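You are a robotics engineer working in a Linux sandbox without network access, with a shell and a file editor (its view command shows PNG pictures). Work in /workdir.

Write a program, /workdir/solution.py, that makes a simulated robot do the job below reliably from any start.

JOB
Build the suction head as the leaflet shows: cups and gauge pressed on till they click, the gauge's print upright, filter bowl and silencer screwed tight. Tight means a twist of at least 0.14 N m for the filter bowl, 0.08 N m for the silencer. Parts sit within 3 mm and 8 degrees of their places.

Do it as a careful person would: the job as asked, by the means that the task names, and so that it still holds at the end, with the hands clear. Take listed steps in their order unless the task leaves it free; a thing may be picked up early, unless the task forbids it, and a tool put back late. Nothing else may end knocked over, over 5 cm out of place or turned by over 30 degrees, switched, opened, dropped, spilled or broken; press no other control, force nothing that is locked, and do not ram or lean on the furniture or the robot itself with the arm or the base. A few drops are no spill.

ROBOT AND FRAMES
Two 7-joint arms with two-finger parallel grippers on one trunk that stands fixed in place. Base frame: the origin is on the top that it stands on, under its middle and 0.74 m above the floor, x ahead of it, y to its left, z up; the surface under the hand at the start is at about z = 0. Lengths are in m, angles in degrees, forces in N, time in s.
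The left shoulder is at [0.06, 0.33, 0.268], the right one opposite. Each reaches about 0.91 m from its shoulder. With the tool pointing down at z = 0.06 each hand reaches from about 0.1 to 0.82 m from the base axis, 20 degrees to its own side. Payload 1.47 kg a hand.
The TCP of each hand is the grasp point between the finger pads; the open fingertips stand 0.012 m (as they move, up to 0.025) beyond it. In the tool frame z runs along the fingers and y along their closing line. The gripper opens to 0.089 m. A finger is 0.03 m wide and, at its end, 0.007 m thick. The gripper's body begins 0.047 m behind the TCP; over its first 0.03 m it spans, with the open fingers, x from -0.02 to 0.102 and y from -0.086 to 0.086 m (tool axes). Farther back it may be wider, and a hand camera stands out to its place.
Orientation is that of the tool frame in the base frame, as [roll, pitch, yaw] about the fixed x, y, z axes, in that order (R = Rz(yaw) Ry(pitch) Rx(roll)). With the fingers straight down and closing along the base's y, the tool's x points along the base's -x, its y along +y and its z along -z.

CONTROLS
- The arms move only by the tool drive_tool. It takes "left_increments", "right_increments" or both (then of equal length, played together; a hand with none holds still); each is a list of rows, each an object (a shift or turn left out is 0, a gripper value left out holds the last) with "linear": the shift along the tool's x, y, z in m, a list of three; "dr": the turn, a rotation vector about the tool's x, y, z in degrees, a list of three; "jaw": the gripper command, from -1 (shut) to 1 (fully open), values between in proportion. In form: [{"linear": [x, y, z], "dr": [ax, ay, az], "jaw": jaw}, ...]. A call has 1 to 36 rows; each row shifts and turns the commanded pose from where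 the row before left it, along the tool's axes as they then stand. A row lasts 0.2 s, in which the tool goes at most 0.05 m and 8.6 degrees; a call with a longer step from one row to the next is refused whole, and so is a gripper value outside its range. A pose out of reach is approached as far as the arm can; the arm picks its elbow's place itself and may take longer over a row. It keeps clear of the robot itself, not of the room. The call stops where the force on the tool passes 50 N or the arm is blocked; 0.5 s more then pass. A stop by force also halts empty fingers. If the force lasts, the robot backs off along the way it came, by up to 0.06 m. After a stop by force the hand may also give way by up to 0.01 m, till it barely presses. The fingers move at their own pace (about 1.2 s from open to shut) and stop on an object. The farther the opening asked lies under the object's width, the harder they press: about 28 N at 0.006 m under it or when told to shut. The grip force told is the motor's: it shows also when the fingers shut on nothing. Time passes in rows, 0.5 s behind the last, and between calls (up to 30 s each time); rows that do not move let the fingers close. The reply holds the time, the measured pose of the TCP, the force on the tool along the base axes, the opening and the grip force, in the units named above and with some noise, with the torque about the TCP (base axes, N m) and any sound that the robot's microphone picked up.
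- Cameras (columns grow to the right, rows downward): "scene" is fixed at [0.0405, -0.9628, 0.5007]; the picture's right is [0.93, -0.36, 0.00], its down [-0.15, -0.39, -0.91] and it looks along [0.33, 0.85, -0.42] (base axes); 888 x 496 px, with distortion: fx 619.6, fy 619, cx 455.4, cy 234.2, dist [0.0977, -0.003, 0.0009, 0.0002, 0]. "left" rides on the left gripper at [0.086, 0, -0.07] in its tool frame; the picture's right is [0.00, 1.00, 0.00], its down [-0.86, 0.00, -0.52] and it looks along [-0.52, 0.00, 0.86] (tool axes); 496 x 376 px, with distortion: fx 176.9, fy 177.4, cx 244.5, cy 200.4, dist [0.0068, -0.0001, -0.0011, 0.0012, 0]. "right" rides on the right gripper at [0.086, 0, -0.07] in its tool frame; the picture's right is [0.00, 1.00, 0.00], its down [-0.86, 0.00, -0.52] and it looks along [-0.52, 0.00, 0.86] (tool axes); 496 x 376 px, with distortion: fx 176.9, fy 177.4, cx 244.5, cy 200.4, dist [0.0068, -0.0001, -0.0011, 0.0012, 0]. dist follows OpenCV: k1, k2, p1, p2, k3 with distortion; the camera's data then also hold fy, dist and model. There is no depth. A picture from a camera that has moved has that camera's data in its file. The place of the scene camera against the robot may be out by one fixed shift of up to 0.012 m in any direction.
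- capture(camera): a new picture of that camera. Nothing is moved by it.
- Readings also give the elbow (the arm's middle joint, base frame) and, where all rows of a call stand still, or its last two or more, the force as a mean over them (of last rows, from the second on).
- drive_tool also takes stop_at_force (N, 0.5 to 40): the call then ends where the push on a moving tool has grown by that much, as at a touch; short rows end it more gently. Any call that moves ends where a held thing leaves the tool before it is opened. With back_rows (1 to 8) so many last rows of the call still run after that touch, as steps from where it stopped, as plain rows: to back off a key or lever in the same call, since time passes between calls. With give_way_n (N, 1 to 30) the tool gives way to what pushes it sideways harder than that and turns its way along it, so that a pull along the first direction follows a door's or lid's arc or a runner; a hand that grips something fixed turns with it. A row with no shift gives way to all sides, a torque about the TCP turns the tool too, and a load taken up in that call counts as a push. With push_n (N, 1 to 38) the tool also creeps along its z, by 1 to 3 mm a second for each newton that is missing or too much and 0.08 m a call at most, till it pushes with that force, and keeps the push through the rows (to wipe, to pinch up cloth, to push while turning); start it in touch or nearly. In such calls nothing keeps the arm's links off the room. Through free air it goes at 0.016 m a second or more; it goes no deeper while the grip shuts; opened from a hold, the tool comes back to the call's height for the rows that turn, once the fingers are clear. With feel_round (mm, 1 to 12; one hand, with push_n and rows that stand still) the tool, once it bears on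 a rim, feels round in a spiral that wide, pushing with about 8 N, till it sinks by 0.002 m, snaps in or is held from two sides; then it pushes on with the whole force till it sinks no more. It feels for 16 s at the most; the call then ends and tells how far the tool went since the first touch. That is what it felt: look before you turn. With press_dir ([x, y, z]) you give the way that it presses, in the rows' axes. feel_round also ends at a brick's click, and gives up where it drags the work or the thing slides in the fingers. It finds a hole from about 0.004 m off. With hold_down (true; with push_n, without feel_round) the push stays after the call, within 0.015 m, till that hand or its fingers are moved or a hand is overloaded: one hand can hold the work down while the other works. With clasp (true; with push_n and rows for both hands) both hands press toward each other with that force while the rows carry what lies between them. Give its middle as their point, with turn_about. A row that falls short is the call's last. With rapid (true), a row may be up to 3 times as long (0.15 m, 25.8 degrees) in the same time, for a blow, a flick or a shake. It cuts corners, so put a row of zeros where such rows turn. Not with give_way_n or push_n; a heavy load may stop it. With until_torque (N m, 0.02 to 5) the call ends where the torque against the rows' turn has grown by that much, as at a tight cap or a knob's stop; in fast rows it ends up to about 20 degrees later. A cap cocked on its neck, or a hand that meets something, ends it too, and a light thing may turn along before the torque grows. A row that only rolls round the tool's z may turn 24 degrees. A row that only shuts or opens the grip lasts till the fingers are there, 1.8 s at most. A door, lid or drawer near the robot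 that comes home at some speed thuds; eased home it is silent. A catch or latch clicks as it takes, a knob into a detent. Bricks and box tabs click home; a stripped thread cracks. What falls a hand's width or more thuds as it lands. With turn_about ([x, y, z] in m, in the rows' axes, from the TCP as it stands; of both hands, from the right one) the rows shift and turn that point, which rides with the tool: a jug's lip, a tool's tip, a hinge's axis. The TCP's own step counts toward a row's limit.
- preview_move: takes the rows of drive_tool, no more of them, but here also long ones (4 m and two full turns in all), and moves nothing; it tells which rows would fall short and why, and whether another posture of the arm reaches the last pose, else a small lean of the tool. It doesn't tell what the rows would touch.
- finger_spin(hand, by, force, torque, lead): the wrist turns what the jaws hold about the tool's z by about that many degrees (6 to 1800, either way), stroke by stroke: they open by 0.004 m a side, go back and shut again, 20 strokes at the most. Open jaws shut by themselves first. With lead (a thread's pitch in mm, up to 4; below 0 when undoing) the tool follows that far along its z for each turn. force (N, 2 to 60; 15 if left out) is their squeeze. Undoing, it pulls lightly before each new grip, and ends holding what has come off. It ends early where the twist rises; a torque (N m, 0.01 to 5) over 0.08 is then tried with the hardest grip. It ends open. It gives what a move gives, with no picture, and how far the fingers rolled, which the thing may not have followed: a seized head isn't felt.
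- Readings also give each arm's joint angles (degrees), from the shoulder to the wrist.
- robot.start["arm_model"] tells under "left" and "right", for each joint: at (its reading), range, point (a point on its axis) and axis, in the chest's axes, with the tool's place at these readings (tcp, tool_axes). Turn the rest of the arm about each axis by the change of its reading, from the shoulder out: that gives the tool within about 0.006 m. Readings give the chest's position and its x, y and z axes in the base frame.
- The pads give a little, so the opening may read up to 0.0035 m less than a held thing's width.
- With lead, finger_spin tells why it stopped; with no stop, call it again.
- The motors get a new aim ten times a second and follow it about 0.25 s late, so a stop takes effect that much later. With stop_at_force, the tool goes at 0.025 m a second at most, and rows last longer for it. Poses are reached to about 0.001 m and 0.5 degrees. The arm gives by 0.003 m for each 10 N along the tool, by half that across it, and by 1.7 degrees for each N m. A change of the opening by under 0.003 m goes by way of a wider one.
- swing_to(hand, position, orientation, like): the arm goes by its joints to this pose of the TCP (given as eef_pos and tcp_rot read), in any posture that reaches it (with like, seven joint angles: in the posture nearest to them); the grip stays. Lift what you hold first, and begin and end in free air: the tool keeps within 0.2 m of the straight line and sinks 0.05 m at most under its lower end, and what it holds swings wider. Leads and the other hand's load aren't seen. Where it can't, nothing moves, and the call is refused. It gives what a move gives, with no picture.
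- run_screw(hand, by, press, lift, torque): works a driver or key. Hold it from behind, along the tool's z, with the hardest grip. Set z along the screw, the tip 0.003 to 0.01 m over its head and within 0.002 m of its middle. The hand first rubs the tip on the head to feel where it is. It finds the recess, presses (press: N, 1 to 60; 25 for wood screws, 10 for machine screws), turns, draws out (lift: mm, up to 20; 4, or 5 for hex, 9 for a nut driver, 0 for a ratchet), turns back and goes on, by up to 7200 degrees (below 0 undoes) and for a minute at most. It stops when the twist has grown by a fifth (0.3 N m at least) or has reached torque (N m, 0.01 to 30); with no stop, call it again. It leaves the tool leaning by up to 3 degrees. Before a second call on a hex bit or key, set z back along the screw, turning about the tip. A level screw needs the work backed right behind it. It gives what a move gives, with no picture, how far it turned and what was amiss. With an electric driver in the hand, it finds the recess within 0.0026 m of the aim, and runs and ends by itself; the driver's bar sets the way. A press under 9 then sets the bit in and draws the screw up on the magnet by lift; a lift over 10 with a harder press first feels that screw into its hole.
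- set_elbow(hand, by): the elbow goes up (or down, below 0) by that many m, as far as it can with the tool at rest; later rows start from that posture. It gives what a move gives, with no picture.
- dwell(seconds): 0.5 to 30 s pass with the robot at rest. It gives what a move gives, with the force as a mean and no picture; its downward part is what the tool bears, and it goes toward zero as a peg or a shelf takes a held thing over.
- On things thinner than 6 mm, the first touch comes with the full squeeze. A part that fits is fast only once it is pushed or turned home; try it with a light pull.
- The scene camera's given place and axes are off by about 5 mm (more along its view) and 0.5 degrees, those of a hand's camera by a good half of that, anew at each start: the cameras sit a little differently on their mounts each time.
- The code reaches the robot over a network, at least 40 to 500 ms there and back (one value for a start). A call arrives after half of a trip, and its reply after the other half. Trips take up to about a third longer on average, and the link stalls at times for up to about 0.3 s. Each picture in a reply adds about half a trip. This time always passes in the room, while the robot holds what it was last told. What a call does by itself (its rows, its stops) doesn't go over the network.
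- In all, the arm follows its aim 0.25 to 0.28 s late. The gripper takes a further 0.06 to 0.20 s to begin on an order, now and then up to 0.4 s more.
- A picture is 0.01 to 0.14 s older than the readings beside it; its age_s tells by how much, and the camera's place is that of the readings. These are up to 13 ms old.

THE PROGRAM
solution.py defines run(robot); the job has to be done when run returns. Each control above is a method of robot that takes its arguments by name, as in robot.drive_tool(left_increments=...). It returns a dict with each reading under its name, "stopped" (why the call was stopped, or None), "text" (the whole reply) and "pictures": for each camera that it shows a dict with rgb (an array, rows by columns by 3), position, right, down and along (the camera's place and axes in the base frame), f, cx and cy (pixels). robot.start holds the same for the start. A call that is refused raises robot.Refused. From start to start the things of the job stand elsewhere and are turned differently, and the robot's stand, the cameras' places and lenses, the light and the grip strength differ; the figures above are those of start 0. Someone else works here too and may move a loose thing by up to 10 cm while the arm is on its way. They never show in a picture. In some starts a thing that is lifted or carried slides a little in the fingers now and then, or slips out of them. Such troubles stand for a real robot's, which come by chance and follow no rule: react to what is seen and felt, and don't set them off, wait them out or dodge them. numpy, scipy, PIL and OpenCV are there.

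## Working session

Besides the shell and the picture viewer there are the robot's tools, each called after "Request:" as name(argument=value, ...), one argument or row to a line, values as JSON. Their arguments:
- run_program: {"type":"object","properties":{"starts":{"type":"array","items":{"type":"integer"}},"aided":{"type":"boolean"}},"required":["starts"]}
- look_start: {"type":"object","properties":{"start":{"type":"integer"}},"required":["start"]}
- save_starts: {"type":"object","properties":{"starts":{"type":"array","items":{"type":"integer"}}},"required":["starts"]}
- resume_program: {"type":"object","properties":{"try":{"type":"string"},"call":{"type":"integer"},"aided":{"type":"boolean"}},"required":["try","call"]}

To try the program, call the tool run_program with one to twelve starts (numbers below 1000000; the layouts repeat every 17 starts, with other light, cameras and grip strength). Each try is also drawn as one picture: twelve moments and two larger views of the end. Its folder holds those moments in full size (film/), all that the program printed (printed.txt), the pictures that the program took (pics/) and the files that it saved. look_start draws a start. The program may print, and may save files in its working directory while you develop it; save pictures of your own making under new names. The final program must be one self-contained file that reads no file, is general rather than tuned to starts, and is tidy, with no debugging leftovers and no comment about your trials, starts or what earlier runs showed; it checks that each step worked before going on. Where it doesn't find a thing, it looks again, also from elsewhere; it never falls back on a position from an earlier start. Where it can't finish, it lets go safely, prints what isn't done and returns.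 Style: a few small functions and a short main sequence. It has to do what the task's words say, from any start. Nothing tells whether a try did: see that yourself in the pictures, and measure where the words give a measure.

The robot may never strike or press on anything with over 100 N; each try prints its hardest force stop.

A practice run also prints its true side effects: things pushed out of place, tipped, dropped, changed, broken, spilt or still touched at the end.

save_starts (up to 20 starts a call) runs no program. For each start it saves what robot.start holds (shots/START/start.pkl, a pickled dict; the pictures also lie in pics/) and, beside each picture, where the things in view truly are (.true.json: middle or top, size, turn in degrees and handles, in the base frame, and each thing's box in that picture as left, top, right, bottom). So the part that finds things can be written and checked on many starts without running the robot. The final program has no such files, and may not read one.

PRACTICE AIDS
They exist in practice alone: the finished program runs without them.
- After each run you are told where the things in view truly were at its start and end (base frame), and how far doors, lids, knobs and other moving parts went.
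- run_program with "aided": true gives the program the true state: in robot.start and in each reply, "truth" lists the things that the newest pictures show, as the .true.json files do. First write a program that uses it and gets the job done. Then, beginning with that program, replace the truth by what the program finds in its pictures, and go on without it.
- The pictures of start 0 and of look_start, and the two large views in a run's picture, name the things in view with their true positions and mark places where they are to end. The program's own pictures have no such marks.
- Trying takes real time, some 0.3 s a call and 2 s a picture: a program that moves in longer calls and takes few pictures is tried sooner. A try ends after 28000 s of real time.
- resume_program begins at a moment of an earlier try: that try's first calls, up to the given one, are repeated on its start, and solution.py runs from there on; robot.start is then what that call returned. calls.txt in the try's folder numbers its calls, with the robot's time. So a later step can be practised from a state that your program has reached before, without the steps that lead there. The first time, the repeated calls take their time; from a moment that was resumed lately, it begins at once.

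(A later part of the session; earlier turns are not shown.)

```bash
cd /workdir; d=$(ls -d runs/* | tail -1); echo $d; cut -c1-170 $d/printed.txt | sed 's/ degrees//g; s/short by//; s/ about the base axes//; s/it does with the tool turned by/lean/; s/at its end/end/; s/ and 0.0//'
```

```text
runs/006_start0
left t 3.1 at [0.3493 0.4501 0.2999] err mm [-0.7  0.1 -0.1] deg [ 0.1  0.1 -0.1] F [-0.6, 0.0, -0.2] T [-0.02, 0.0, -0.01] w 0.0888 0.0 stop None []
left t 6.2 at [0.3509 0.4498 0.2995] err mm [ 0.9 -0.2 -0.5] deg [-0.2  0.2  0.3] F [0.2, -0.4, 0.1] T [0.04, 0.02, 0.0] w 0.0888 0.0 stop None []
right t 9.3 at [ 0.3487 -0.4504  0.3006] err mm [-1.3 -0.4  0.6] deg [ 0.1  0.1 -0.2] F [0.0, -1.1, 0.0] T [-0.01, 0.02, -0.02] w 0.0886 0.1 stop None []
right t 12.4 at [ 0.3516 -0.4496  0.3006] err mm [1.6 0.4 0.6] deg [-0.3 -0.1 -0. ] F [0.2, -0.1, 0.4] T [-0.03, 0.02, 0.02] w 0.0886 0.1 stop None []
clock: 12.4
left_eef_pos: [0.3508, 0.4498, 0.2998]
left_tcp_rot: [179.9, 0.2, 0.1]
left_contact_force: [0.2, 0.0, 0.4]
left_ft_torque: [-0.03, 0.02, 0.0]
left_width: 0.0888
left_grip_force: 0.1
left_joint angles: [-14.3, -32.4, -6.3, 134.4, -3.4, 78.1, -18.8]
left_elbow: [-0.0527, 0.3069, 0.5426]
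right_eef_pos: [0.3516, -0.4496, 0.3006]
right_tcp_rot: [179.7, -0.1, 0.0]
right_contact_force: [0.2, -0.1, 0.4]
right_ft_torque: [-0.03, 0.02, 0.02]
right_width: 0.0886
right_grip_force: 0.1
right_joint angles: [11.9, -36.8, -25.6, 134.0, -15.5, 80.2, -6.4]
right_elbow: [-0.0714, -0.3812, 0.5313]
right joints allow a turn about the tool's z of: [280.0, -230.0]
chest position: [0.0002, -0.0001, 0.2681]
chest axes: [[1.0, 0.0, 0.0], [0.0, 1.0, 0.0], [0.0, 0.0, 1.0]]
right -60 0.1 180 0 row 2, 3, 4 (row 2: body;  0.03 m; none; lean [8.0, 29.0, 0.0])
right -60 0.1 90 0 row 2, 3, 4 (row 2: body;  0.052 m; none)
right -60 0.1 270 0 row 2, 3, 4 (row 2: body;  0.054 m; none)
right -60 0.1 180 15 row 4 (row 4: body;  0.007 m; none; lean [4.0, 14.0, 3.0])
right -60 0.1 180 30 ok
right -60 0.13 180 0 row 3, 4 (row 3: joint 2, 4 end ;  0.035 m; another posture of the arm reaches the last pose)
right -60 0.13 90 0 row 2, 3, 4 (row 2: body;  0.025 m; none; lean [26.0, 15.0, 0.0])
right -60 0.13 270 0 row 2, 3, 4 (row 2: body;  0.025 m; none; lean [26.0, 15.0, 0.0])
right -60 0.13 180 15 ok
right -60 0.16 180 0 row 4 (row 4: joint 2, 4 end ;  0.029 m; another posture of the arm reaches the last pose)
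right -60 0.16 90 0 row 4 (row 4: joint 2, 4 end ;  0.029 m; another posture of the arm reaches the last pose)
right -60 0.16 270 0 row 4 (row 4: joint 2, 4 end ;  0.029 m; another posture of the arm reaches the last pose)
right -60 0.16 180 15 ok
right -60 0.2 180 0 ok
right -60 0.2 90 0 ok
right -60 0.2 270 0 ok
right -60 0.2 180 15 ok
right 0 0.1 180 0 row 2, 3, 4 (row 2: body;  0.031 m; none; lean [-21.0, 21.0, 0.0])
right 0 0.1 90 0 row 2, 3, 4 (row 2: body;  0.053 m; none)
right 0 0.1 270 0 row 2, 3, 4 (row 2: body;  0.053 m; none)
right 0 0.1 180 15 row 4 (row 4: body;  0.023 m; none; lean [-10.0, 11.0, 3.0])
right 0 0.1 180 30 ok
right 0 0.13 180 0 row 3, 4 (row 3: joint 2, 4 end ;  0.037 m; another posture of the arm reaches the last pose)
right 0 0.13 90 0 row 2, 3, 4 (row 2: body;  0.026 m; none)
right 0 0.13 270 0 row 2, 3, 4 (row 2: body;  0.026 m; none)
right 0 0.13 180 15 ok
right 0 0.16 180 0 row 4 (row 4: joint 2, 4 end ;  0.031 m; another posture of the arm reaches the last pose)
right 0 0.16 90 0 row 3, 4 (row 3: body;  0.022 m; none; lean [-11.0, 11.0, 0.0])
right 0 0.16 270 0 row 3, 4 (row 3: body;  0.022 m; none; lean [0.0, 15.0, 0.0])
right 0 0.16 180 15 ok
right 0 0.2 180 0 ok
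right 0 0.2 90 0 ok
right 0 0.2 270 0 ok
right 0 0.2 180 15 ok
right 100 0.1 180 0 row 2, 3, 4 (row 2: body;  0.035 m; none; lean [-17.0, -25.0, 0.0])
right 100 0.1 90 0 row 1, 2, 3, 4 (row 1: body;  0.01 m; none)
right 100 0.1 270 0 row 1, 2, 3, 4 (row 1: body;  0.212 m and 68.0; none)
right 100 0.1 180 15 row 4 (row 4: joint 2, 4 end ;  0.003 m; none; lean [-3.0, 14.0, -4.0] about the ba
right 100 0.1 180 30 row 2, 3, 4 (row 2: body;  0.131 m and 23.0; another posture of the arm reaches the last pose)
right 100 0.1 180 45 row 2, 3, 4 (row 2: body;  0.126 m and 35.0; another posture of the arm reaches the last pose)
right 100 0.13 180 0 row 3, 4 (row 3: body;  0.06 m; another posture of the arm reaches the last pose)
right 100 0.13 90 0 row 1, 2, 3, 4 (row 1: body;  0.01 m; none; lean [-17.0, -25.0, 0.0])
right 100 0.13 270 0 row 1, 2, 3, 4 (row 1: body;  0.212 m and 68.0; none; lean [-30.0, -5.0, 0.0])
right 100 0.13 180 15 ok
right 100 0.16 180 0 row 4 (row 4: joint 2, 4 end ;  0.031 m; another posture of the arm reaches the last pose)
right 100 0.16 90 0 row 1, 4 (row 1: body;  0.01 m; another posture of the arm reaches the last pose)
right 100 0.16 270 0 row 1, 2, 3, 4 (row 1: body;  0.212 m and 68.0; another posture of the arm reaches the last pose)
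right 100 0.16 180 15 row 2, 3, 4 (row 2: body;  0.083 m and 10.0; another posture of the arm reaches the last pose)
right 100 0.16 180 30 row 2, 3, 4 (row 2: body;  0.078 m and 21.0; another posture of the arm reaches the last pose)
right 100 0.16 180 45 row 2, 3, 4 (row 2: body;  0.077 m and 32.0; none; lean [15.0, 3.0, 0.0])
right 100 0.2 180 0 ok
right 100 0.2 90 0 row 1 (row 1: body;  0.01 m; another posture of the arm reaches the last pose)
right 100 0.2 270 0 row 1, 2, 3, 4 (row 1: body;  0.212 m and 68.0; another posture of the arm reaches the last pose)
right 100 0.2 180 15 row 2, 3, 4 (row 2: body;  0.051 m and 10.0; none; lean [9.0, 12.0, -3.0])
right 100 0.2 180 30 row 2, 3, 4 (row 2: body;  0.049 m and 19.0; none; lean [18.0, 22.0, -11.0])
right 100 0.2 180 45 row 2, 3, 4 (row 2: body;  0.044 m and 25.0; none)
left -60 0.1 180 0 row 2, 3, 4 (row 2: body;  0.033 m; none; lean [-29.0, -8.0, 0.0])
left -60 0.1 90 0 row 2, 3, 4 (row 2: body;  0.055 m; none)
left -60 0.1 270 0 row 2, 3, 4 (row 2: body;  0.056 m; none)
left -60 0.1 180 15 row 4 (row 4: body;  0.006 m; none; lean [-14.0, -4.0, 3.0])
left -60 0.1 180 30 ok
left -60 0.13 180 0 row 3, 4 (row 3: joint 2, 4 end ;  0.038 m; another posture of the arm reaches the last pose)
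left -60 0.13 90 0 row 2, 3, 4 (row 2: body;  0.026 m; none; lean [-26.0, 15.0, 0.0])
left -60 0.13 270 0 row 2, 3, 4 (row 2: body;  0.026 m; none; lean [-26.0, 15.0, 0.0])
left -60 0.13 180 15 ok
left -60 0.16 180 0 row 4 (row 4: joint 2, 4 end ;  0.031 m; another posture of the arm reaches the last pose)
left -60 0.16 90 0 row 4 (row 4: joint 2, 4 end ;  0.031 m; another posture of the arm reaches the last pose)
left -60 0.16 270 0 row 4 (row 4: joint 2, 4 end ;  0.031 m; another posture of the arm reaches the last pose)
left -60 0.16 180 15 ok
left -60 0.2 180 0 ok
left -60 0.2 90 0 ok
left -60 0.2 270 0 ok
left -60 0.2 180 15 ok
left 100 0.1 180 0 row 2, 3, 4 (row 2: body;  0.034 m; none; lean [25.0, 17.0, 0.0])
left 100 0.1 90 0 row 1, 2, 3, 4 (row 1: body;  0.205 m and 65.0; none)
left 100 0.1 270 0 row 1, 2, 3, 4 (row 1: body;  0.012 m; none)
left 100 0.1 180 15 ok
left 100 0.13 180 0 row 2, 3, 4 (row 2: body;  0.01 m; another posture of the arm reaches the last pose)
left 100 0.13 90 0 row 1, 2, 3, 4 (row 1: body;  0.205 m and 65.0; none; lean [25.0, 17.0, 0.0])
left 100 0.13 270 0 row 1, 2, 3, 4 (row 1: body;  0.012 m; none; lean [30.0, -5.0, 0.0])
left 100 0.13 180 15 ok
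left 100 0.16 180 0 row 4 (row 4: joint 2, 4 end ;  0.031 m; another posture of the arm reaches the last pose)
left 100 0.16 90 0 row 1, 2, 3, 4 (row 1: body;  0.205 m and 65.0; another posture of the arm reaches the last pose)
left 100 0.16 270 0 row 1, 4 (row 1: body;  0.012 m; another posture of the arm reaches the last pose)
left 100 0.16 180 15 ok
left 100 0.2 180 0 ok
left 100 0.2 90 0 row 1, 2, 3, 4 (row 1: body;  0.205 m and 65.0; another posture of the arm reaches the last pose)
left 100 0.2 270 0 row 1 (row 1: body;  0.012 m; another posture of the arm reaches the last pose)
left 100 0.2 180 15 row 2, 3, 4 (row 2: body;  0.043 m and 8.0; none; lean [-12.0, -8.0, -3.0])
left 100 0.2 180 30 row 2, 3, 4 (row 2: body;  0.041 m and 16.0; none; lean [-30.0, 5.0, 0.0])
left 100 0.2 180 45 row 2, 3, 4 (row 2: body;  0.045 m and 26.0; none)
left [0.053, -0.085, 0.035] 45 0 row 1, 2, 3, 4 (row 1: body;  0.01 m and 2.0; none; lean [0.0, 30.0, 0.0] about the ba
left [0.053, -0.085, 0.035] 90 0 row 1, 2, 3, 4 (row 1: body;  0.086 m and 24.0; none)
left [0.053, -0.085, 0.035] 135 0 row 4 (row 4: body;  0.029 m; none)
left [0.053, -0.085, 0.035] 180 0 ok
left [0.053, -0.085, 0.035] 225 0 ok
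left [0.053, -0.085, 0.035] 270 0 row 4 (row 4: body;  0.028 m; none)
left [0.053, -0.085, 0.035] 315 0 row 4 (row 4: body;  0.038 m; none)
right [0.053, -0.085, 0.035] 45 0 ok
right [0.053, -0.085, 0.035] 90 0 row 4 (row 4: body;  0.027 m; none)
right [0.053, -0.085, 0.035] 135 0 row 4 (row 4: body;  0.028 m; none)
right [0.053, -0.085, 0.035] 180 0 ok
right [0.053, -0.085, 0.035] 225 0 row 1, 2, 3, 4 (row 1: body;  0.012 m and 3.0; none; lean [10.0, 11.0, 0.0] about th
right [0.053, -0.085, 0.035] 270 0 row 1, 2, 3, 4 (row 1: body;  0.125 m and 43.0; none)
right [0.053, -0.085, 0.035] 315 0 row 2, 3, 4 (row 2: body;  0.05 m; none)
left [0.085, -0.03, 0.035] 45 0 row 4 (row 4: body;  0.013 m; none; lean [-11.0, 10.0, 0.0]
left [0.085, -0.03, 0.035] 90 0 ok
left [0.085, -0.03, 0.035] 135 0 row 4 (row 4: body;  0.031 m; none)
left [0.085, -0.03, 0.035] 180 0 row 4 (row 4: body;  0.028 m; none)
left [0.085, -0.03, 0.035] 225 0 ok
left [0.085, -0.03, 0.035] 270 0 ok
left [0.085, -0.03, 0.035] 315 0 row 4 (row 4: body;  0.028 m; none)
right [0.085, -0.03, 0.035] 45 0 ok
right [0.085, -0.03, 0.035] 90 0 ok
right [0.085, -0.03, 0.035] 135 0 row 4 (row 4: body;  0.025 m; none)
right [0.085, -0.03, 0.035] 180 0 row 3, 4 (row 3: body;  0.018 m; none)
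right [0.085, -0.03, 0.035] 225 0 ok
right [0.085, -0.03, 0.035] 270 0 row 2, 3, 4 (row 2: body;  0.03 m; none; lean [11.0, 10.0, 0.0] about the bas
right [0.085, -0.03, 0.035] 315 0 row 4 (row 4: body;  0.024 m; none)
left [0.11, 0, 0.035] 45 0 ok
left [0.11, 0, 0.035] 90 0 row 3, 4 (row 3: body;  0.006 m; none; lean [-12.0, 9.0, 0.0])
left [0.11, 0, 0.035] 135 0 ok
left [0.11, 0, 0.035] 180 0 row 4 (row 4: body;  0.018 m; none; lean [-2.0, 15.0, 0.0])
left [0.11, 0, 0.035] 225 0 ok
left [0.11, 0, 0.035] 270 0 ok
left [0.11, 0, 0.035] 315 0 ok
right [0.11, 0, 0.035] 45 0 ok
right [0.11, 0, 0.035] 90 0 ok
right [0.11, 0, 0.035] 135 0 ok
right [0.11, 0, 0.035] 180 0 row 4 (row 4: body;  0.018 m; none; lean [4.0, 30.0, 0.0])
right [0.11, 0, 0.035] 225 0 ok
right [0.11, 0, 0.035] 270 0 row 3, 4 (row 3: body;  0.016 m; none; lean [-9.0, 12.0, 0.0])
right [0.11, 0, 0.035] 315 0 ok
```

```bash
cd /workdir && ls -la . dev view runs | head -120 && cat dev/base.py dev/util.py dev/p1_camera.py
```

```text
.:
total 36
drwxr-xr-x  8 agent agent 4096 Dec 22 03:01 .
drwxr-xr-x 22 root  root  4096 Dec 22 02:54 ..
drwxr-xr-x  2 agent agent 4096 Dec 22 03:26 dev
drwxr-xr-x  2 agent agent 4096 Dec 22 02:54 pics
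drwxr-xr-x  7 agent agent 4096 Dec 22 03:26 runs
drwxr-xr-x 19 agent agent 4096 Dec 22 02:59 shots
-rw-r--r--  1 agent agent 3984 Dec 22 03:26 solution.py
drwxr-xr-x  3 agent agent 4096 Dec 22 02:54 start0
drwxr-xr-x  2 agent agent 4096 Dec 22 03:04 view

dev:
total 68
drwxr-xr-x 2 agent agent 4096 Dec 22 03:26 .
drwxr-xr-x 8 agent agent 4096 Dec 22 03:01 ..
-rw-r--r-- 1 agent agent 2229 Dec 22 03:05 base.py
-rw-r--r-- 1 agent agent 1296 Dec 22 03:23 c1.py
-rw-r--r-- 1 agent agent 2580 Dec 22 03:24 c2.py
-rw-r--r-- 1 agent agent 1015 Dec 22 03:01 ex1.py
-rw-r--r-- 1 agent agent 1718 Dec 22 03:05 ex2.py
-rw-r--r-- 1 agent agent 3151 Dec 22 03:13 ex3.py
-rw-r--r-- 1 agent agent 1755 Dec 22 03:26 ex4.py
-rw-r--r-- 1 agent agent  503 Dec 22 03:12 geo.pkl
-rw-r--r-- 1 agent agent 2360 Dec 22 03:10 geo0.py
-rw-r--r-- 1 agent agent 5311 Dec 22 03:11 geo1.py
-rw-r--r-- 1 agent agent 1308 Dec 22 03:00 layouts.py
-rw-r--r-- 1 agent agent 2010 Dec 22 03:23 p1_camera.py
-rw-r--r-- 1 agent agent  867 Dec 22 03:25 plates0.pkl
-rw-r--r-- 1 agent agent  562 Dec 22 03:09 util.py

runs:
total 28
drwxr-xr-x 7 agent agent 4096 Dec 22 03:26 .
drwxr-xr-x 8 agent agent 4096 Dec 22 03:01 ..
drwxr-xr-x 3 agent agent 4096 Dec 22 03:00 002_start13
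drwxr-xr-x 4 agent agent 4096 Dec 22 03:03 003_start0
drwxr-xr-x 4 agent agent 4096 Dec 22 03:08 004_start0
drwxr-xr-x 4 agent agent 4096 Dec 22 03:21 005_start0
drwxr-xr-x 4 agent agent 4096 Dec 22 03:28 006_start0

view:
total 23316
drwxr-xr-x 2 agent agent    4096 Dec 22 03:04 .
drwxr-xr-x 8 agent agent    4096 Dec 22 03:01 ..
-rw-r--r-- 1 agent agent 2518687 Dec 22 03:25 a.png
-rw-r--r-- 1 agent agent 1880177 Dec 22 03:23 b.png
-rw-r--r-- 1 agent agent 3843517 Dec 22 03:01 h0.png
-rw-r--r-- 1 agent agent 3765285 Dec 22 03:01 h1.png
-rw-r--r-- 1 agent agent   60172 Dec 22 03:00 layouts.png
-rw-r--r-- 1 agent agent 1356189 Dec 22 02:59 leaf.png
-rw-r--r-- 1 agent agent 3611316 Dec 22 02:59 scenes0.png
-rw-r--r-- 1 agent agent 3456142 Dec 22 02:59 scenes1.png
-rw-r--r-- 1 agent agent 3355765 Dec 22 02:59 scenes2.png
import numpy as np, cv2, pickle, time
from scipy.spatial.transform import Rotation as Rot

def rpy(r): return Rot.from_euler('xyz', r, degrees=True).as_matrix()
def down(yaw=0., lean=0.):
    return Rot.from_euler('z', yaw, degrees=True).as_matrix() @ Rot.from_euler('y', -lean, degrees=True).as_matrix() @ np.diag([-1.,1,-1])
class Rig:
    def __init__(s, robot):
        s.robot=robot; s.last=robot.start; s.log=[]; s.calls=[]
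        s.cmd={h:s.pose(h) for h in ('left','right')}
    def call(s, name, **kw):
        r=getattr(s.robot,name)(**kw)
        if 'left_eef_pos' in r: s.last=r
        s.calls.append((name,kw,{k:v for k,v in r.items() if k!='pictures'}))
        return r
    def pose(s,h): return np.array(s.last[h+'_eef_pos'],float), rpy(s.last[h+'_tcp_rot'])
    def rows(s,p0,R0,p,R,step=.04,turn=8.):
        rv=Rot.from_matrix(R0.T@R).as_rotvec()
        n=max(1,int(np.ceil(max(np.linalg.norm(p-p0)/step,np.degrees(np.linalg.norm(rv))/turn))))
        out=[]
        for k in range(n):
            Rk=R0@Rot.from_rotvec(rv*k/n).as_matrix()
            out.append({'linear':(Rk.T@(p-p0)/n).tolist(),'dr':np.degrees(rv/n).tolist()})
        return out
    def move(s,h,p,R,jaw=None,step=.04,track=False,**kw):
        p=np.array(p,float)
        p0,R0=s.cmd[h] if track else s.pose(h)
        rows=s.rows(p0,R0,p,R,step)
        if jaw is not None: rows[0]['jaw']=jaw
        for k in range(0,len(rows),36):
            r=s.call('drive_tool',**{h+'_increments':rows[k:k+36]},**kw)
        s.cmd[h]=(p,R)
        s.show(h,p,R)
        return r
    def show(s,h,p,R):
        q,Q=s.pose(h); r=s.last
        print(h,'t',r['clock'],'at',q,'err mm',((q-p)*1000).round(1),'deg',np.degrees(Rot.from_matrix(Q@R.T).as_rotvec()).round(2),'F',r[h+'_contact_force'],'T',r[h+'_ft_torque'],'w',r[h+'_width'],r[h+'_grip_force'],'stop',r['stopped'],extra(r))
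    def snap(s,h,tag=''):
        r=s.call('capture',camera=h)
        s.log.append((tag,h,r,s.last))
        return r
    def save(s): pickle.dump(s.log,open('log.pkl','wb')); pickle.dump(s.calls,open('calls.pkl','wb'))
def extra(r):
    return [l for l in r['text'].split('\n') if not l.startswith(('left_','right_','chest','clock')) and 'joints allow' not in l]
import pickle,cv2,numpy as np
from scipy.spatial.transform import Rotation as Rot
np.set_printoptions(suppress=True,linewidth=200)
def sheet(ims,name,cols=4,scale=1.,flip=True):
    ims=[cv2.resize(np.ascontiguousarray(i[::-1,::-1,::-1] if flip else i[:,:,::-1]),None,fx=scale,fy=scale,interpolation=cv2.INTER_CUBIC) for i in ims]
    while len(ims)%cols: ims.append(ims[0]*0)
    cv2.imwrite(f'/workdir/view/{name}.png',np.vstack([np.hstack(ims[k:k+cols]) for k in range(0,len(ims),cols)]))
def rpy(r): return Rot.from_euler('xyz', r, degrees=True).as_matrix()
def turn(vector):
    return Rotation.from_rotvec(vector).as_matrix()


def about_z(degrees):
    return turn([0, 0, np.radians(degrees)])


def unit(v):
    return v / np.linalg.norm(v, axis=-1, keepdims=True)


class View:
    """A hand camera's picture; `error` is the shift and turn of the camera on its mount."""

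    def __init__(self, picture, error=np.zeros(6)):
        self.rgb = picture["rgb"].astype(np.float32)
        self.K = np.array([[picture["f"], 0, picture["cx"]], [0, picture["fy"], picture["cy"]], [0, 0, 1]])
        self.dist = np.array(picture["dist"], float)
        axes = np.column_stack([picture["right"], picture["down"], picture["along"]])
        self.given = np.array(picture["position"]), Rotation.from_matrix(axes).as_matrix()
        self.correct(error)

    def correct(self, error):
        self.eye = self.given[0] + self.given[1] @ error[:3]
        self.axes = self.given[1] @ turn(error[3:])

    def project(self, points):
        c = (points - self.eye) @ self.axes
        x, y = np.moveaxis(np.clip(c[..., :2] / np.maximum(c[..., 2:], 1e-4), -3, 3), -1, 0)
        k1, k2, p1, p2, k3 = self.dist
        r2 = x * x + y * y
        radial = 1 + r2 * (k1 + r2 * (k2 + r2 * k3))
        bent = [x * radial + 2 * p1 * x * y + p2 * (r2 + 2 * x * x), y * radial + 2 * p2 * x * y + p1 * (r2 + 2 * y * y)]
        return np.stack(bent, -1) * self.K.diagonal()[:2] + self.K[:2, 2]

    def on_level(self, pixels, z):
        flat = cv2.undistortPoints(np.array(pixels, float).reshape(-1, 1, 2), self.K, self.dist)[:, 0]
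        rays = np.column_stack([flat, np.ones(len(flat))]) @ self.axes.T
        return self.eye + rays * (z - self.eye[2]) / np.minimum(rays[:, 2:], -1e-3)


def sample(image, pixels, outside=0):
    pixels = pixels.astype(np.float32)
    return cv2.remap(image, pixels if pixels.ndim == 3 else pixels[None], None, cv2.INTER_LINEAR,
                     borderMode=cv2.BORDER_CONSTANT, borderValue=outside).reshape(pixels.shape[:-1] + image.shape[2:])
```

```bash
cd /workdir && cat dev/geo0.py dev/geo1.py dev/c2.py dev/ex3.py
```

```text
from util import *
from scipy.optimize import least_squares
from scipy import ndimage as ni
L=pickle.load(open('../runs/004_start0/log.pkl','rb'))
MOUNT=np.array([.0863,0,-.070]); a=np.arcsin(.5168)
MR=np.array([[0,1,0],[-np.cos(a),0,-np.sin(a)],[-np.sin(a),0,np.cos(a)]]).T
class Cam:
    def __init__(s,p,tcp=None):
        s.p=p; s.rgb=p['rgb']; s.pos=np.array(p['position']); s.R=Rot.from_matrix(np.c_[p['right'],p['down'],p['along']]).as_matrix()
        if tcp is not None: s.pos=tcp[0]+tcp[1]@MOUNT; s.R=tcp[1]@MR
    def proj(s,X,e=np.zeros(6)):
        R=s.R@Rot.from_rotvec(e[3:]).as_matrix(); c=(X-s.pos-s.R@e[:3])@R
        x,y=c[...,0]/c[...,2],c[...,1]/c[...,2]; r2=x*x+y*y; k1,k2,p1,p2,k3=s.p['dist']
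        g=1+k1*r2+k2*r2*r2
        return np.stack([(x*g+2*p1*x*y+p2*(r2+2*x*x))*s.p['f']+s.p['cx'],(y*g+p1*(r2+2*y*y)+2*p2*x*y)*s.p['fy']+s.p['cy']],-1)
    def ray(s,uv):
        K=np.array([[s.p['f'],0,s.p['cx']],[0,s.p['fy'],s.p['cy']],[0,0,1]])
        n=cv2.undistortPoints(np.array(uv,float).reshape(-1,1,2),K,np.array(s.p['dist']))[:,0]
        d=np.c_[n,np.ones(len(n))]@s.R.T
        return d/np.linalg.norm(d,axis=1)[:,None]
cams=[Cam(r['pictures'][h]) for t,h,r,l in L]
def tri(obs):
    A=np.zeros((3,3));b=np.zeros(3)
    for i,(u,v) in obs:
        u=495-(u%496);v=375-(v%376)
        d=cams[i].ray([[u,v]])[0];P=np.eye(3)-np.outer(d,d);A+=P;b+=P@cams[i].pos
    return np.linalg.solve(A,b)
if __name__=='__main__':
  for n,o in dict(c1=[(0,(115,317)),(1,(635,300)),(4,(107,688)),(10,(1325,1047))],c2=[(0,(449,317)),(1,(921,300)),(4,(474,689)),(11,(1793,908))],
    c3=[(0,(401,196)),(1,(903,189)),(11,(1707,908)),(2,(1336,186))],c4=[(1,(646,190)),(3,(1703,190)),(10,(1196,1048)),(7,(1777,574))],
    fl=[(0,(120,287)),(1,(631,299)),(4,(125,638)),(10,(1311,1012))],fs=[(0,(218,287)),(1,(720,289)),(4,(221,643)),(10,(1292,940))],fl2=[(0,(307,287)),(1,(801,301)),(4,(311,636)),(10,(1286,881))],
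    g=[(0,(360,286)),(1,(849,281)),(4,(371,653)),(11,(1786,963))],s=[(0,(422,283)),(1,(906,277)),(4,(434,651)),(11,(1777,917))],
    bl=[(0,(152,197)),(1,(641,209)),(4,(161,565)),(10,(1216,1012))],bs=[(0,(225,204)),(1,(722,209)),(4,(229,573)),(10,(1223,940))],bl2=[(0,(294,198)),(1,(797,209)),(4,(295,564)),(10,(1225,882))],
    boss=[(0,(355,215)),(1,(857,215)),(4,(356,587)),(11,(1724,948))]).items(): print(n,(tri(o)*1000).round(1))
from geo0 import *
import sys
def outline(eye,prof,n=24,rings=None):
    prof=np.array(prof,float); th=np.arange(n)*2*np.pi/n
    X=[];T=[]
    for i,(r,z) in enumerate(prof):
        if rings is None or i in rings:
            X.append(np.c_[r*np.cos(th),r*np.sin(th),np.full(n,z)]); T.append(np.c_[-np.sin(th),np.cos(th),np.zeros(n)])
    rho=np.hypot(*eye[:2]);phi=np.arctan2(eye[1],eye[0])
    for (r0,z0),(r1,z1) in zip(prof,prof[1:]):
        if z1-z0<.003: continue
        c=(r0+(r1-r0)/(z1-z0)*(eye[2]-z0))/rho
        if abs(c)<1:
            for t in phi+np.arccos(c)*np.array([-1,1]):
                a,b=[np.array([r*np.cos(t),r*np.sin(t),z]) for r,z in((r0,z0),(r1,z1))]
                k=np.arange(.5,6)[:,None]/6
                X.append(a+(b-a)*k);T.append(np.tile((b-a)/np.linalg.norm(b-a),(6,1)))
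    X=np.vstack(X);T=np.vstack(T)
    d=eye-X;d/=np.linalg.norm(d,axis=1)[:,None]
    P=X[:,None]+d[:,None]*np.arange(.0005,.06,.001)[:,None]
    hid=(np.hypot(P[...,0],P[...,1])<np.interp(P[...,2],prof[:,1],prof[:,0],0,0)-5e-5).any(1)
    return X[~hid],T[~hid]
def edges(cam,X,T,e,w):
    u=cam.proj(X,e);t=cam.proj(X+T*1e-4,e)-u;t/=np.linalg.norm(t,axis=1)[:,None];n=t[:,::-1]*[1,-1]
    s=np.arange(-w-1,w+1.01,.25);P=(u[:,None]+n[:,None]*s[:,None])
    v=np.stack([ni.map_coordinates(cam.f[...,c],[P[...,1],P[...,0]],order=3,prefilter=False) for c in range(3)],-1)
    g=np.linalg.norm(v[:,4:]-v[:,:-4],axis=2);s=s[2:-2]
    k=np.argmax(g[:,1:-1]*np.exp(-.5*(s[1:-1]/w)**2),1)+1;i=np.arange(len(k))
    for _ in range(3): k=np.clip(k+np.argmax(np.c_[g[i,k-1],g[i,k]+1e-9,g[i,k+1]],1)-1,1,len(s)-2)
    a,b,c=g[i,k-1],g[i,k],g[i,k+1];ok=(b>=a)&(b>=c)&(b>5)&(u[:,0]>4)&(u[:,0]<491)&(u[:,1]>4)&(u[:,1]<230)
    off=s[k]+.25*.5*(a-c)/np.minimum(a-2*b+c,-1e-6)
    return u+n*off[:,None],n,ok*np.minimum(b/20,1)
names='fl fs fl2 g s bl bs bl2 boss'.split()
xy=np.array([[333.2,54.4],[333.4,-14.5],[332.9,-82.4],[333.4,-139.6],[335,-199.4],[404.5,53.8],[404.2,-14.6],[404.4,-83.4],[398.1,-154.2]])
G=dict(z0=32,x0=311,x1=426,y0=-219,y1=78,yaw=0,rs=6,rt=4,zl=69,zsh=55,tl=78,ts=63,tg=44,tsil=42,rg=4,rsil=4,rb=17,zb=39,rsp=5.5,zsp=48)
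keys=list(G)
def model(p):
    g=dict(zip(keys,p[24:]/1000));xy=p[6:24].reshape(9,2)/1000;z0=g['z0'];out=[]
    for n,c in zip(names,xy):
        if n in('g','s'):
            r,t=(g['rg'],g['tg']) if n=='g' else (g['rsil'],g['tsil']);pr=[(r,z0),(r,t-.001)];rings=[0,1]
        elif n=='boss': pr=[(g['rb'],z0),(g['rb'],g['zb']),(g['rsp'],g['zb']+1e-6),(g['rsp'],g['zsp'])];rings=[0,1,3]
        else:
            z,t=(g['zl'],g['tl']) if 'l' in n else (g['zsh'],g['ts']);pr=[(g['rs'],z0),(g['rs'],z-.001),(g['rt'],z-.001+1e-6),(g['rt'],t-.001)];rings=[0,1,3]
        out.append((c,np.array(pr),rings))
    Rz=Rot.from_euler('z',g['yaw']).as_matrix();c=np.array([.368,-.07,0])
    Q=(np.array([[g['x0'],g['y0'],z0],[g['x1'],g['y0'],z0],[g['x1'],g['y1'],z0],[g['x0'],g['y1'],z0]])-c)@Rz.T+c
    return out,Q
def gather(p,cam):
    so,Q=model(p);X=[];T=[];lab=[]
    for k,(c,pr,rings) in enumerate(so):
        x,t=outline(cam.pos+cam.R@p[:3]/1000-[*c,0],pr,rings=rings);X.append(x+[*c,0]);T.append(t)
        lab.append((k,np.arctan2(x[:,1],x[:,0]),np.interp(x[:,2],pr[:,1],np.arange(len(pr)))))
    k=np.arange(.5,30)[:,None]/30
    for a,b in zip(Q,np.roll(Q,-1,0)): X.append(a+(b-a)*k);T.append(np.tile((b-a)/np.linalg.norm(b-a),(30,1)))
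    return np.vstack(X),np.vstack(T),lab
def pts(m,lab):
    so,Q=m;X=[]
    for k,th,f in lab:
        c,pr,_=so[k];r=np.interp(f,np.arange(len(pr)),pr[:,0]);z=np.interp(f,np.arange(len(pr)),pr[:,1]);X.append(np.c_[c[0]+r*np.cos(th),c[1]+r*np.sin(th),z])
    k=np.arange(.5,30)[:,None]/30
    for a,b in zip(Q,np.roll(Q,-1,0)): X.append(a+(b-a)*k)
    return np.vstack(X)
if __name__=='__main__':
  for mode in ('cam','tcp'):
    cams=[Cam(r['pictures'][h],None if mode=='cam' else (np.array(l[h+'_eef_pos']),rpy(l[h+'_tcp_rot']))) for t,h,r,l in L]
    for c in cams: c.f=np.stack([ni.spline_filter(c.rgb[...,k].astype(float)) for k in range(3)],-1)
    p=np.r_[np.zeros(6),xy.ravel(),[G[k] for k in keys]]
    for w in (4,3,2,1.5,1.5,1.2,1.2):
        D=[]
        for c in cams:
            X,T,lab=gather(p,c);D.append((c,lab)+edges(c,X,T,p[:6]/1000,w))
        def res(p,split=False):
            m=model(p);r=[((c.proj(pts(m,lab),p[:6]/1000)-u)*n).sum(1)*wt for c,lab,u,n,wt in D]
            return r if split else np.concatenate(r)
        p=least_squares(res,p,loss='cauchy',f_scale=w/4,max_nfev=6).x
    r=res(p);print(mode,'mad',np.median(abs(r[r!=0])),'e',p[:6].round(2));print(p[6:24].reshape(9,2).round(2).tolist());print(dict(zip(keys,p[24:].round(2).tolist())))
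    for c,lab,u,n,wt in D:
        X=pts(model(p),lab)
        f=lambda d:((c.proj(X+[d[0]/1000,d[1]/1000,d[2]/1000],p[:6]/1000)-u)*n).sum(1)*wt
        print(least_squares(f,np.zeros(3),loss='cauchy',f_scale=.3).x.round(2),end=' ')
    print()
    if mode=='cam':
        pickle.dump(p,open('geo.pkl','wb'));ims=[]
        for c in [cams[k] for k in (0,2,3,4)]:
            im=cv2.resize(c.rgb,None,fx=4,fy=4,interpolation=cv2.INTER_CUBIC)
            for u in c.proj(gather(p,c)[0],p[:6]/1000): cv2.circle(im,tuple(((u+.5)*4-.5).round().astype(int)),1,(0,255,0),-1)
            ims.append(im[150:850,100:1700])
        sheet(ims[1:],'a',1)
from util import *
import json,time
from scipy.spatial.transform import Rotation
exec(open('p1_camera.py').read())
def colours(rgb):
    L=np.log(cv2.GaussianBlur(rgb,(0,0),.6)+8)
    F=np.dstack([L[...,0]-L[...,1],L[...,1]-L[...,2],L.mean(2)])
    px=F[:225:2,::2].reshape(-1,3); px=px[px[:,2]>3.9]
    warm=px[:,0]+px[:,1]
    return F-np.median(px[abs(warm-np.percentile(warm,85))<.08],0),np.median(px[abs(warm-np.percentile(warm,85))<.08],0)
ramp=lambda x,a,b:np.clip((x-a)/(b-a),0,1)
def guess(views):
    st=.004;gx,gy=np.arange(0.0,.8,st),np.arange(-.7,.7,st)
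    G=np.stack(np.meshgrid(gx,gy,[.0345],indexing='ij'),-1)[:,:,0]
    grey=0;dark=0;n=0
    for v in views:
        F=colours(v.rgb)[0];m=np.dstack([2*ramp(-F[...,0]-F[...,1],.12,.26)-1,ramp(-F[...,2],.3,.7),np.ones_like(F[...,0])]);m[228:]=0
        a=sample(m,v.project(G));grey=grey+a[...,0];dark=dark+a[...,1]
    k=np.arange(-45,46)*st;K=np.stack(np.meshgrid(k,k,indexing='ij'),-1);best=(-9,)
    for yaw in range(0,360,3):
        P=K@about_z(yaw)[:2,:2];out=np.maximum(abs(P[...,0])-.147,abs(P[...,1])-.057)
        ins=out<0;band=(out>.004)&(out<.024);boss=np.hypot(P[...,0]-.082,P[...,1]-.028)<.016
        s=cv2.filter2D(grey,-1,ins/ins.sum()-band/band.sum(),borderType=0)+.5*cv2.filter2D(dark,-1,boss/boss.sum(),borderType=0)
        i,j=np.unravel_index(s.argmax(),s.shape);best=max(best,(s[i,j],gx[i],gy[j],yaw))
    return best
if __name__=='__main__':
  ims=[];out={}
  for i in range(17):
    s=pickle.load(open(f'../shots/{i}/start.pkl','rb'))
    vs=[View(s['pictures'][h]) for h in ('left','right')]
    t=time.time();sc,x,y,yaw=guess(vs);out[i]=(x,y,yaw)
    th={}
    for c in ('scene','left','right'):
        for t_ in json.load(open(f'../shots/{i}/pics/000_{c}.true.json'))['things']: th[tuple(t_['centre'])]=t_
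    P=np.array([(np.array(c)-[x,y,0])@about_z(yaw) for c,t_ in th.items() if t_['name']!='leaflet'])
    print(i,round(sc,2),round(x,3),round(y,3),yaw,round(time.time()-t,2),P.min(0)[:2].round(2),P.max(0)[:2].round(2),[((np.array(c)-[x,y,0])@about_z(yaw)).round(3) for c,t_ in th.items() if t_['name']=='leaflet'],[round(guess([v])[0],2) for v in vs])
    G=np.stack(np.meshgrid(np.arange(-.6,.6,.0025),np.arange(.55,-.3,-.0025),[0.]),-1)[:,:,0]@about_z(yaw).T+[x,y,0]
    ims.append(sample(vs[0].rgb,vs[0].project(G)).astype(np.uint8))
  pickle.dump(out,open('plates0.pkl','wb'))
  sheet(ims[:16],'a',4,1,False)
  L=pickle.load(open('../runs/005_start0/log.pkl','rb'))
  print([colours(r['pictures'][h]['rgb'].astype(np.float32))[1].round(2).tolist() for t,h,r,_ in L[::2]])
def jaw(w): return float(np.clip(w/.089*2-1,-1,1))
def W(u,v): return np.array([.3696+v/1000,-.0698-u/1000])
def align(g,h,p,R,tol=.0005,n=4):
    for k in range(n):
        if np.linalg.norm((g.pose(h)[0]-p)[:2])<tol and k: break
        g.move(h,p,R)
def act(g,h,name,**kw):
    r=g.call(name,**kw); g.show(h,*g.cmd[h]); return r
def pick(g,h,xy,d,z,R,z0=0):
    print('--- pick',xy)
    g.move(h,[*xy,.16],R,jaw=jaw(d+.022))
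    g.move(h,[*xy,.095],R); g.snap(h,'pre')
    align(g,h,np.array([*xy,z]),R,.001,2)
    act(g,h,'drive_tool',**{h+'_increments':[{'jaw':-1}]})
    g.move(h,[*xy,.17],R)
def put(g,h,xy,z,R,ztip,off=(0,0),deep=.003):
    xy=xy+np.array(off)/1000
    g.move(h,[*xy,.17],R)
    align(g,h,np.array([*xy,ztip+.005]),R); r=g.snap(h,'over')
    p=g.pose(h)[0]
    print('target z',z)
    act(g,h,'drive_tool',**{h+'_increments':[{'linear':[0,0,(p[2]-z+deep)/4]}]*4},stop_at_force=5)
def leave(g,h,d,R):
    act(g,h,'drive_tool',**{h+'_increments':[{'jaw':jaw(d+.016)}]})
    p=g.pose(h)[0]; g.move(h,[*p[:2],.17],R); r=g.snap(h,'after')
    print([(t['name'],t['centre'],t['tilt'],t['yaw']) for t in r['truth'] if np.linalg.norm(np.array(t['centre'][:2])-p[:2])<.02])
def push(g,h,n,rows=5,**kw):
    return act(g,h,'drive_tool',**{h+'_increments':[{}]*rows},push_n=n,**kw)
def run(robot):
    g=Rig(robot); R=down(); Z=.0345
    try:
        g.move('right',[.3,-.4,.25],R)
        h='left'
        for src,dst,gz,off in [((.235,.101),(-55,35),.031,(0,0)),((.184,.297),(-55,-35),.031,(2,0))]:
            pick(g,h,src,.02,gz,R); put(g,h,W(*dst),Z+gz,R,.069+gz,off)
            if g.pose(h)[0][2]>Z+gz+.002: push(g,h,8,feel_round=4); push(g,h,8)
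            leave(g,h,.02,R)
        for src,dst,gz,off in [((.358,.281),(12,35),.04,(0,1)),((.466,.215),(-122,35),.04,(0,-3))]:
            pick(g,h,src,.02,gz,R); put(g,h,W(*dst),Z+gz,R,.083+gz,off)
            if g.pose(h)[0][2]>Z+gz+.002: push(g,h,8,feel_round=4); push(g,h,8)
            leave(g,h,.02,R)
        pick(g,h,(.483,.276),.022,.038,R); put(g,h,W(82,28),.043+.038,R,.053+.038); push(g,h,8); leave(g,h,.022,R)
        g.move('left',[.3,.35,.25],R)
        h='right'
        for src,dst,gz,d,z,off in [((.345,-.322),(-55,35),.03,.029,.058,(0,0)),((.35,-.439),(-55,-35),.038,.029,.058,(1.5,0)),((.287,-.316),(12,35),.03,.037,.072,(0,0)),((.249,-.232),(-122,35),.038,.037,.072,(0,2.5))]:
            pick(g,h,src,d,gz,R); put(g,h,W(*dst),z+gz,R,z+.011+gz,off)
            if g.pose(h)[0][2]>z+gz+.007: push(g,h,8,feel_round=4)
            for n in (8,14,20,28):
                if 'click' in push(g,h,n)['text']: break
            act(g,h,'drive_tool',right_increments=[{'linear':[0,0,-.002]}]*2+[{}]*2,stop_at_force=4)
            leave(g,h,d,R)
        pick(g,h,(.5,-.065),.042,.055,R); put(g,h,W(82,28),Z+.055,R,.077+.055); push(g,h,6)
        for k in range(3): act(g,h,'finger_spin',hand=h,by=360,torque=.2,lead=1.5)
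        leave(g,h,.042,R)
        pick(g,h,(.318,-.513),.022,.05,R); put(g,h,W(128,-32),Z+.05,R,.045+.05); push(g,h,6)
        for k in range(3): act(g,h,'finger_spin',hand=h,by=360,torque=.12,lead=1.)
        leave(g,h,.022,R)
    finally: g.save()
```

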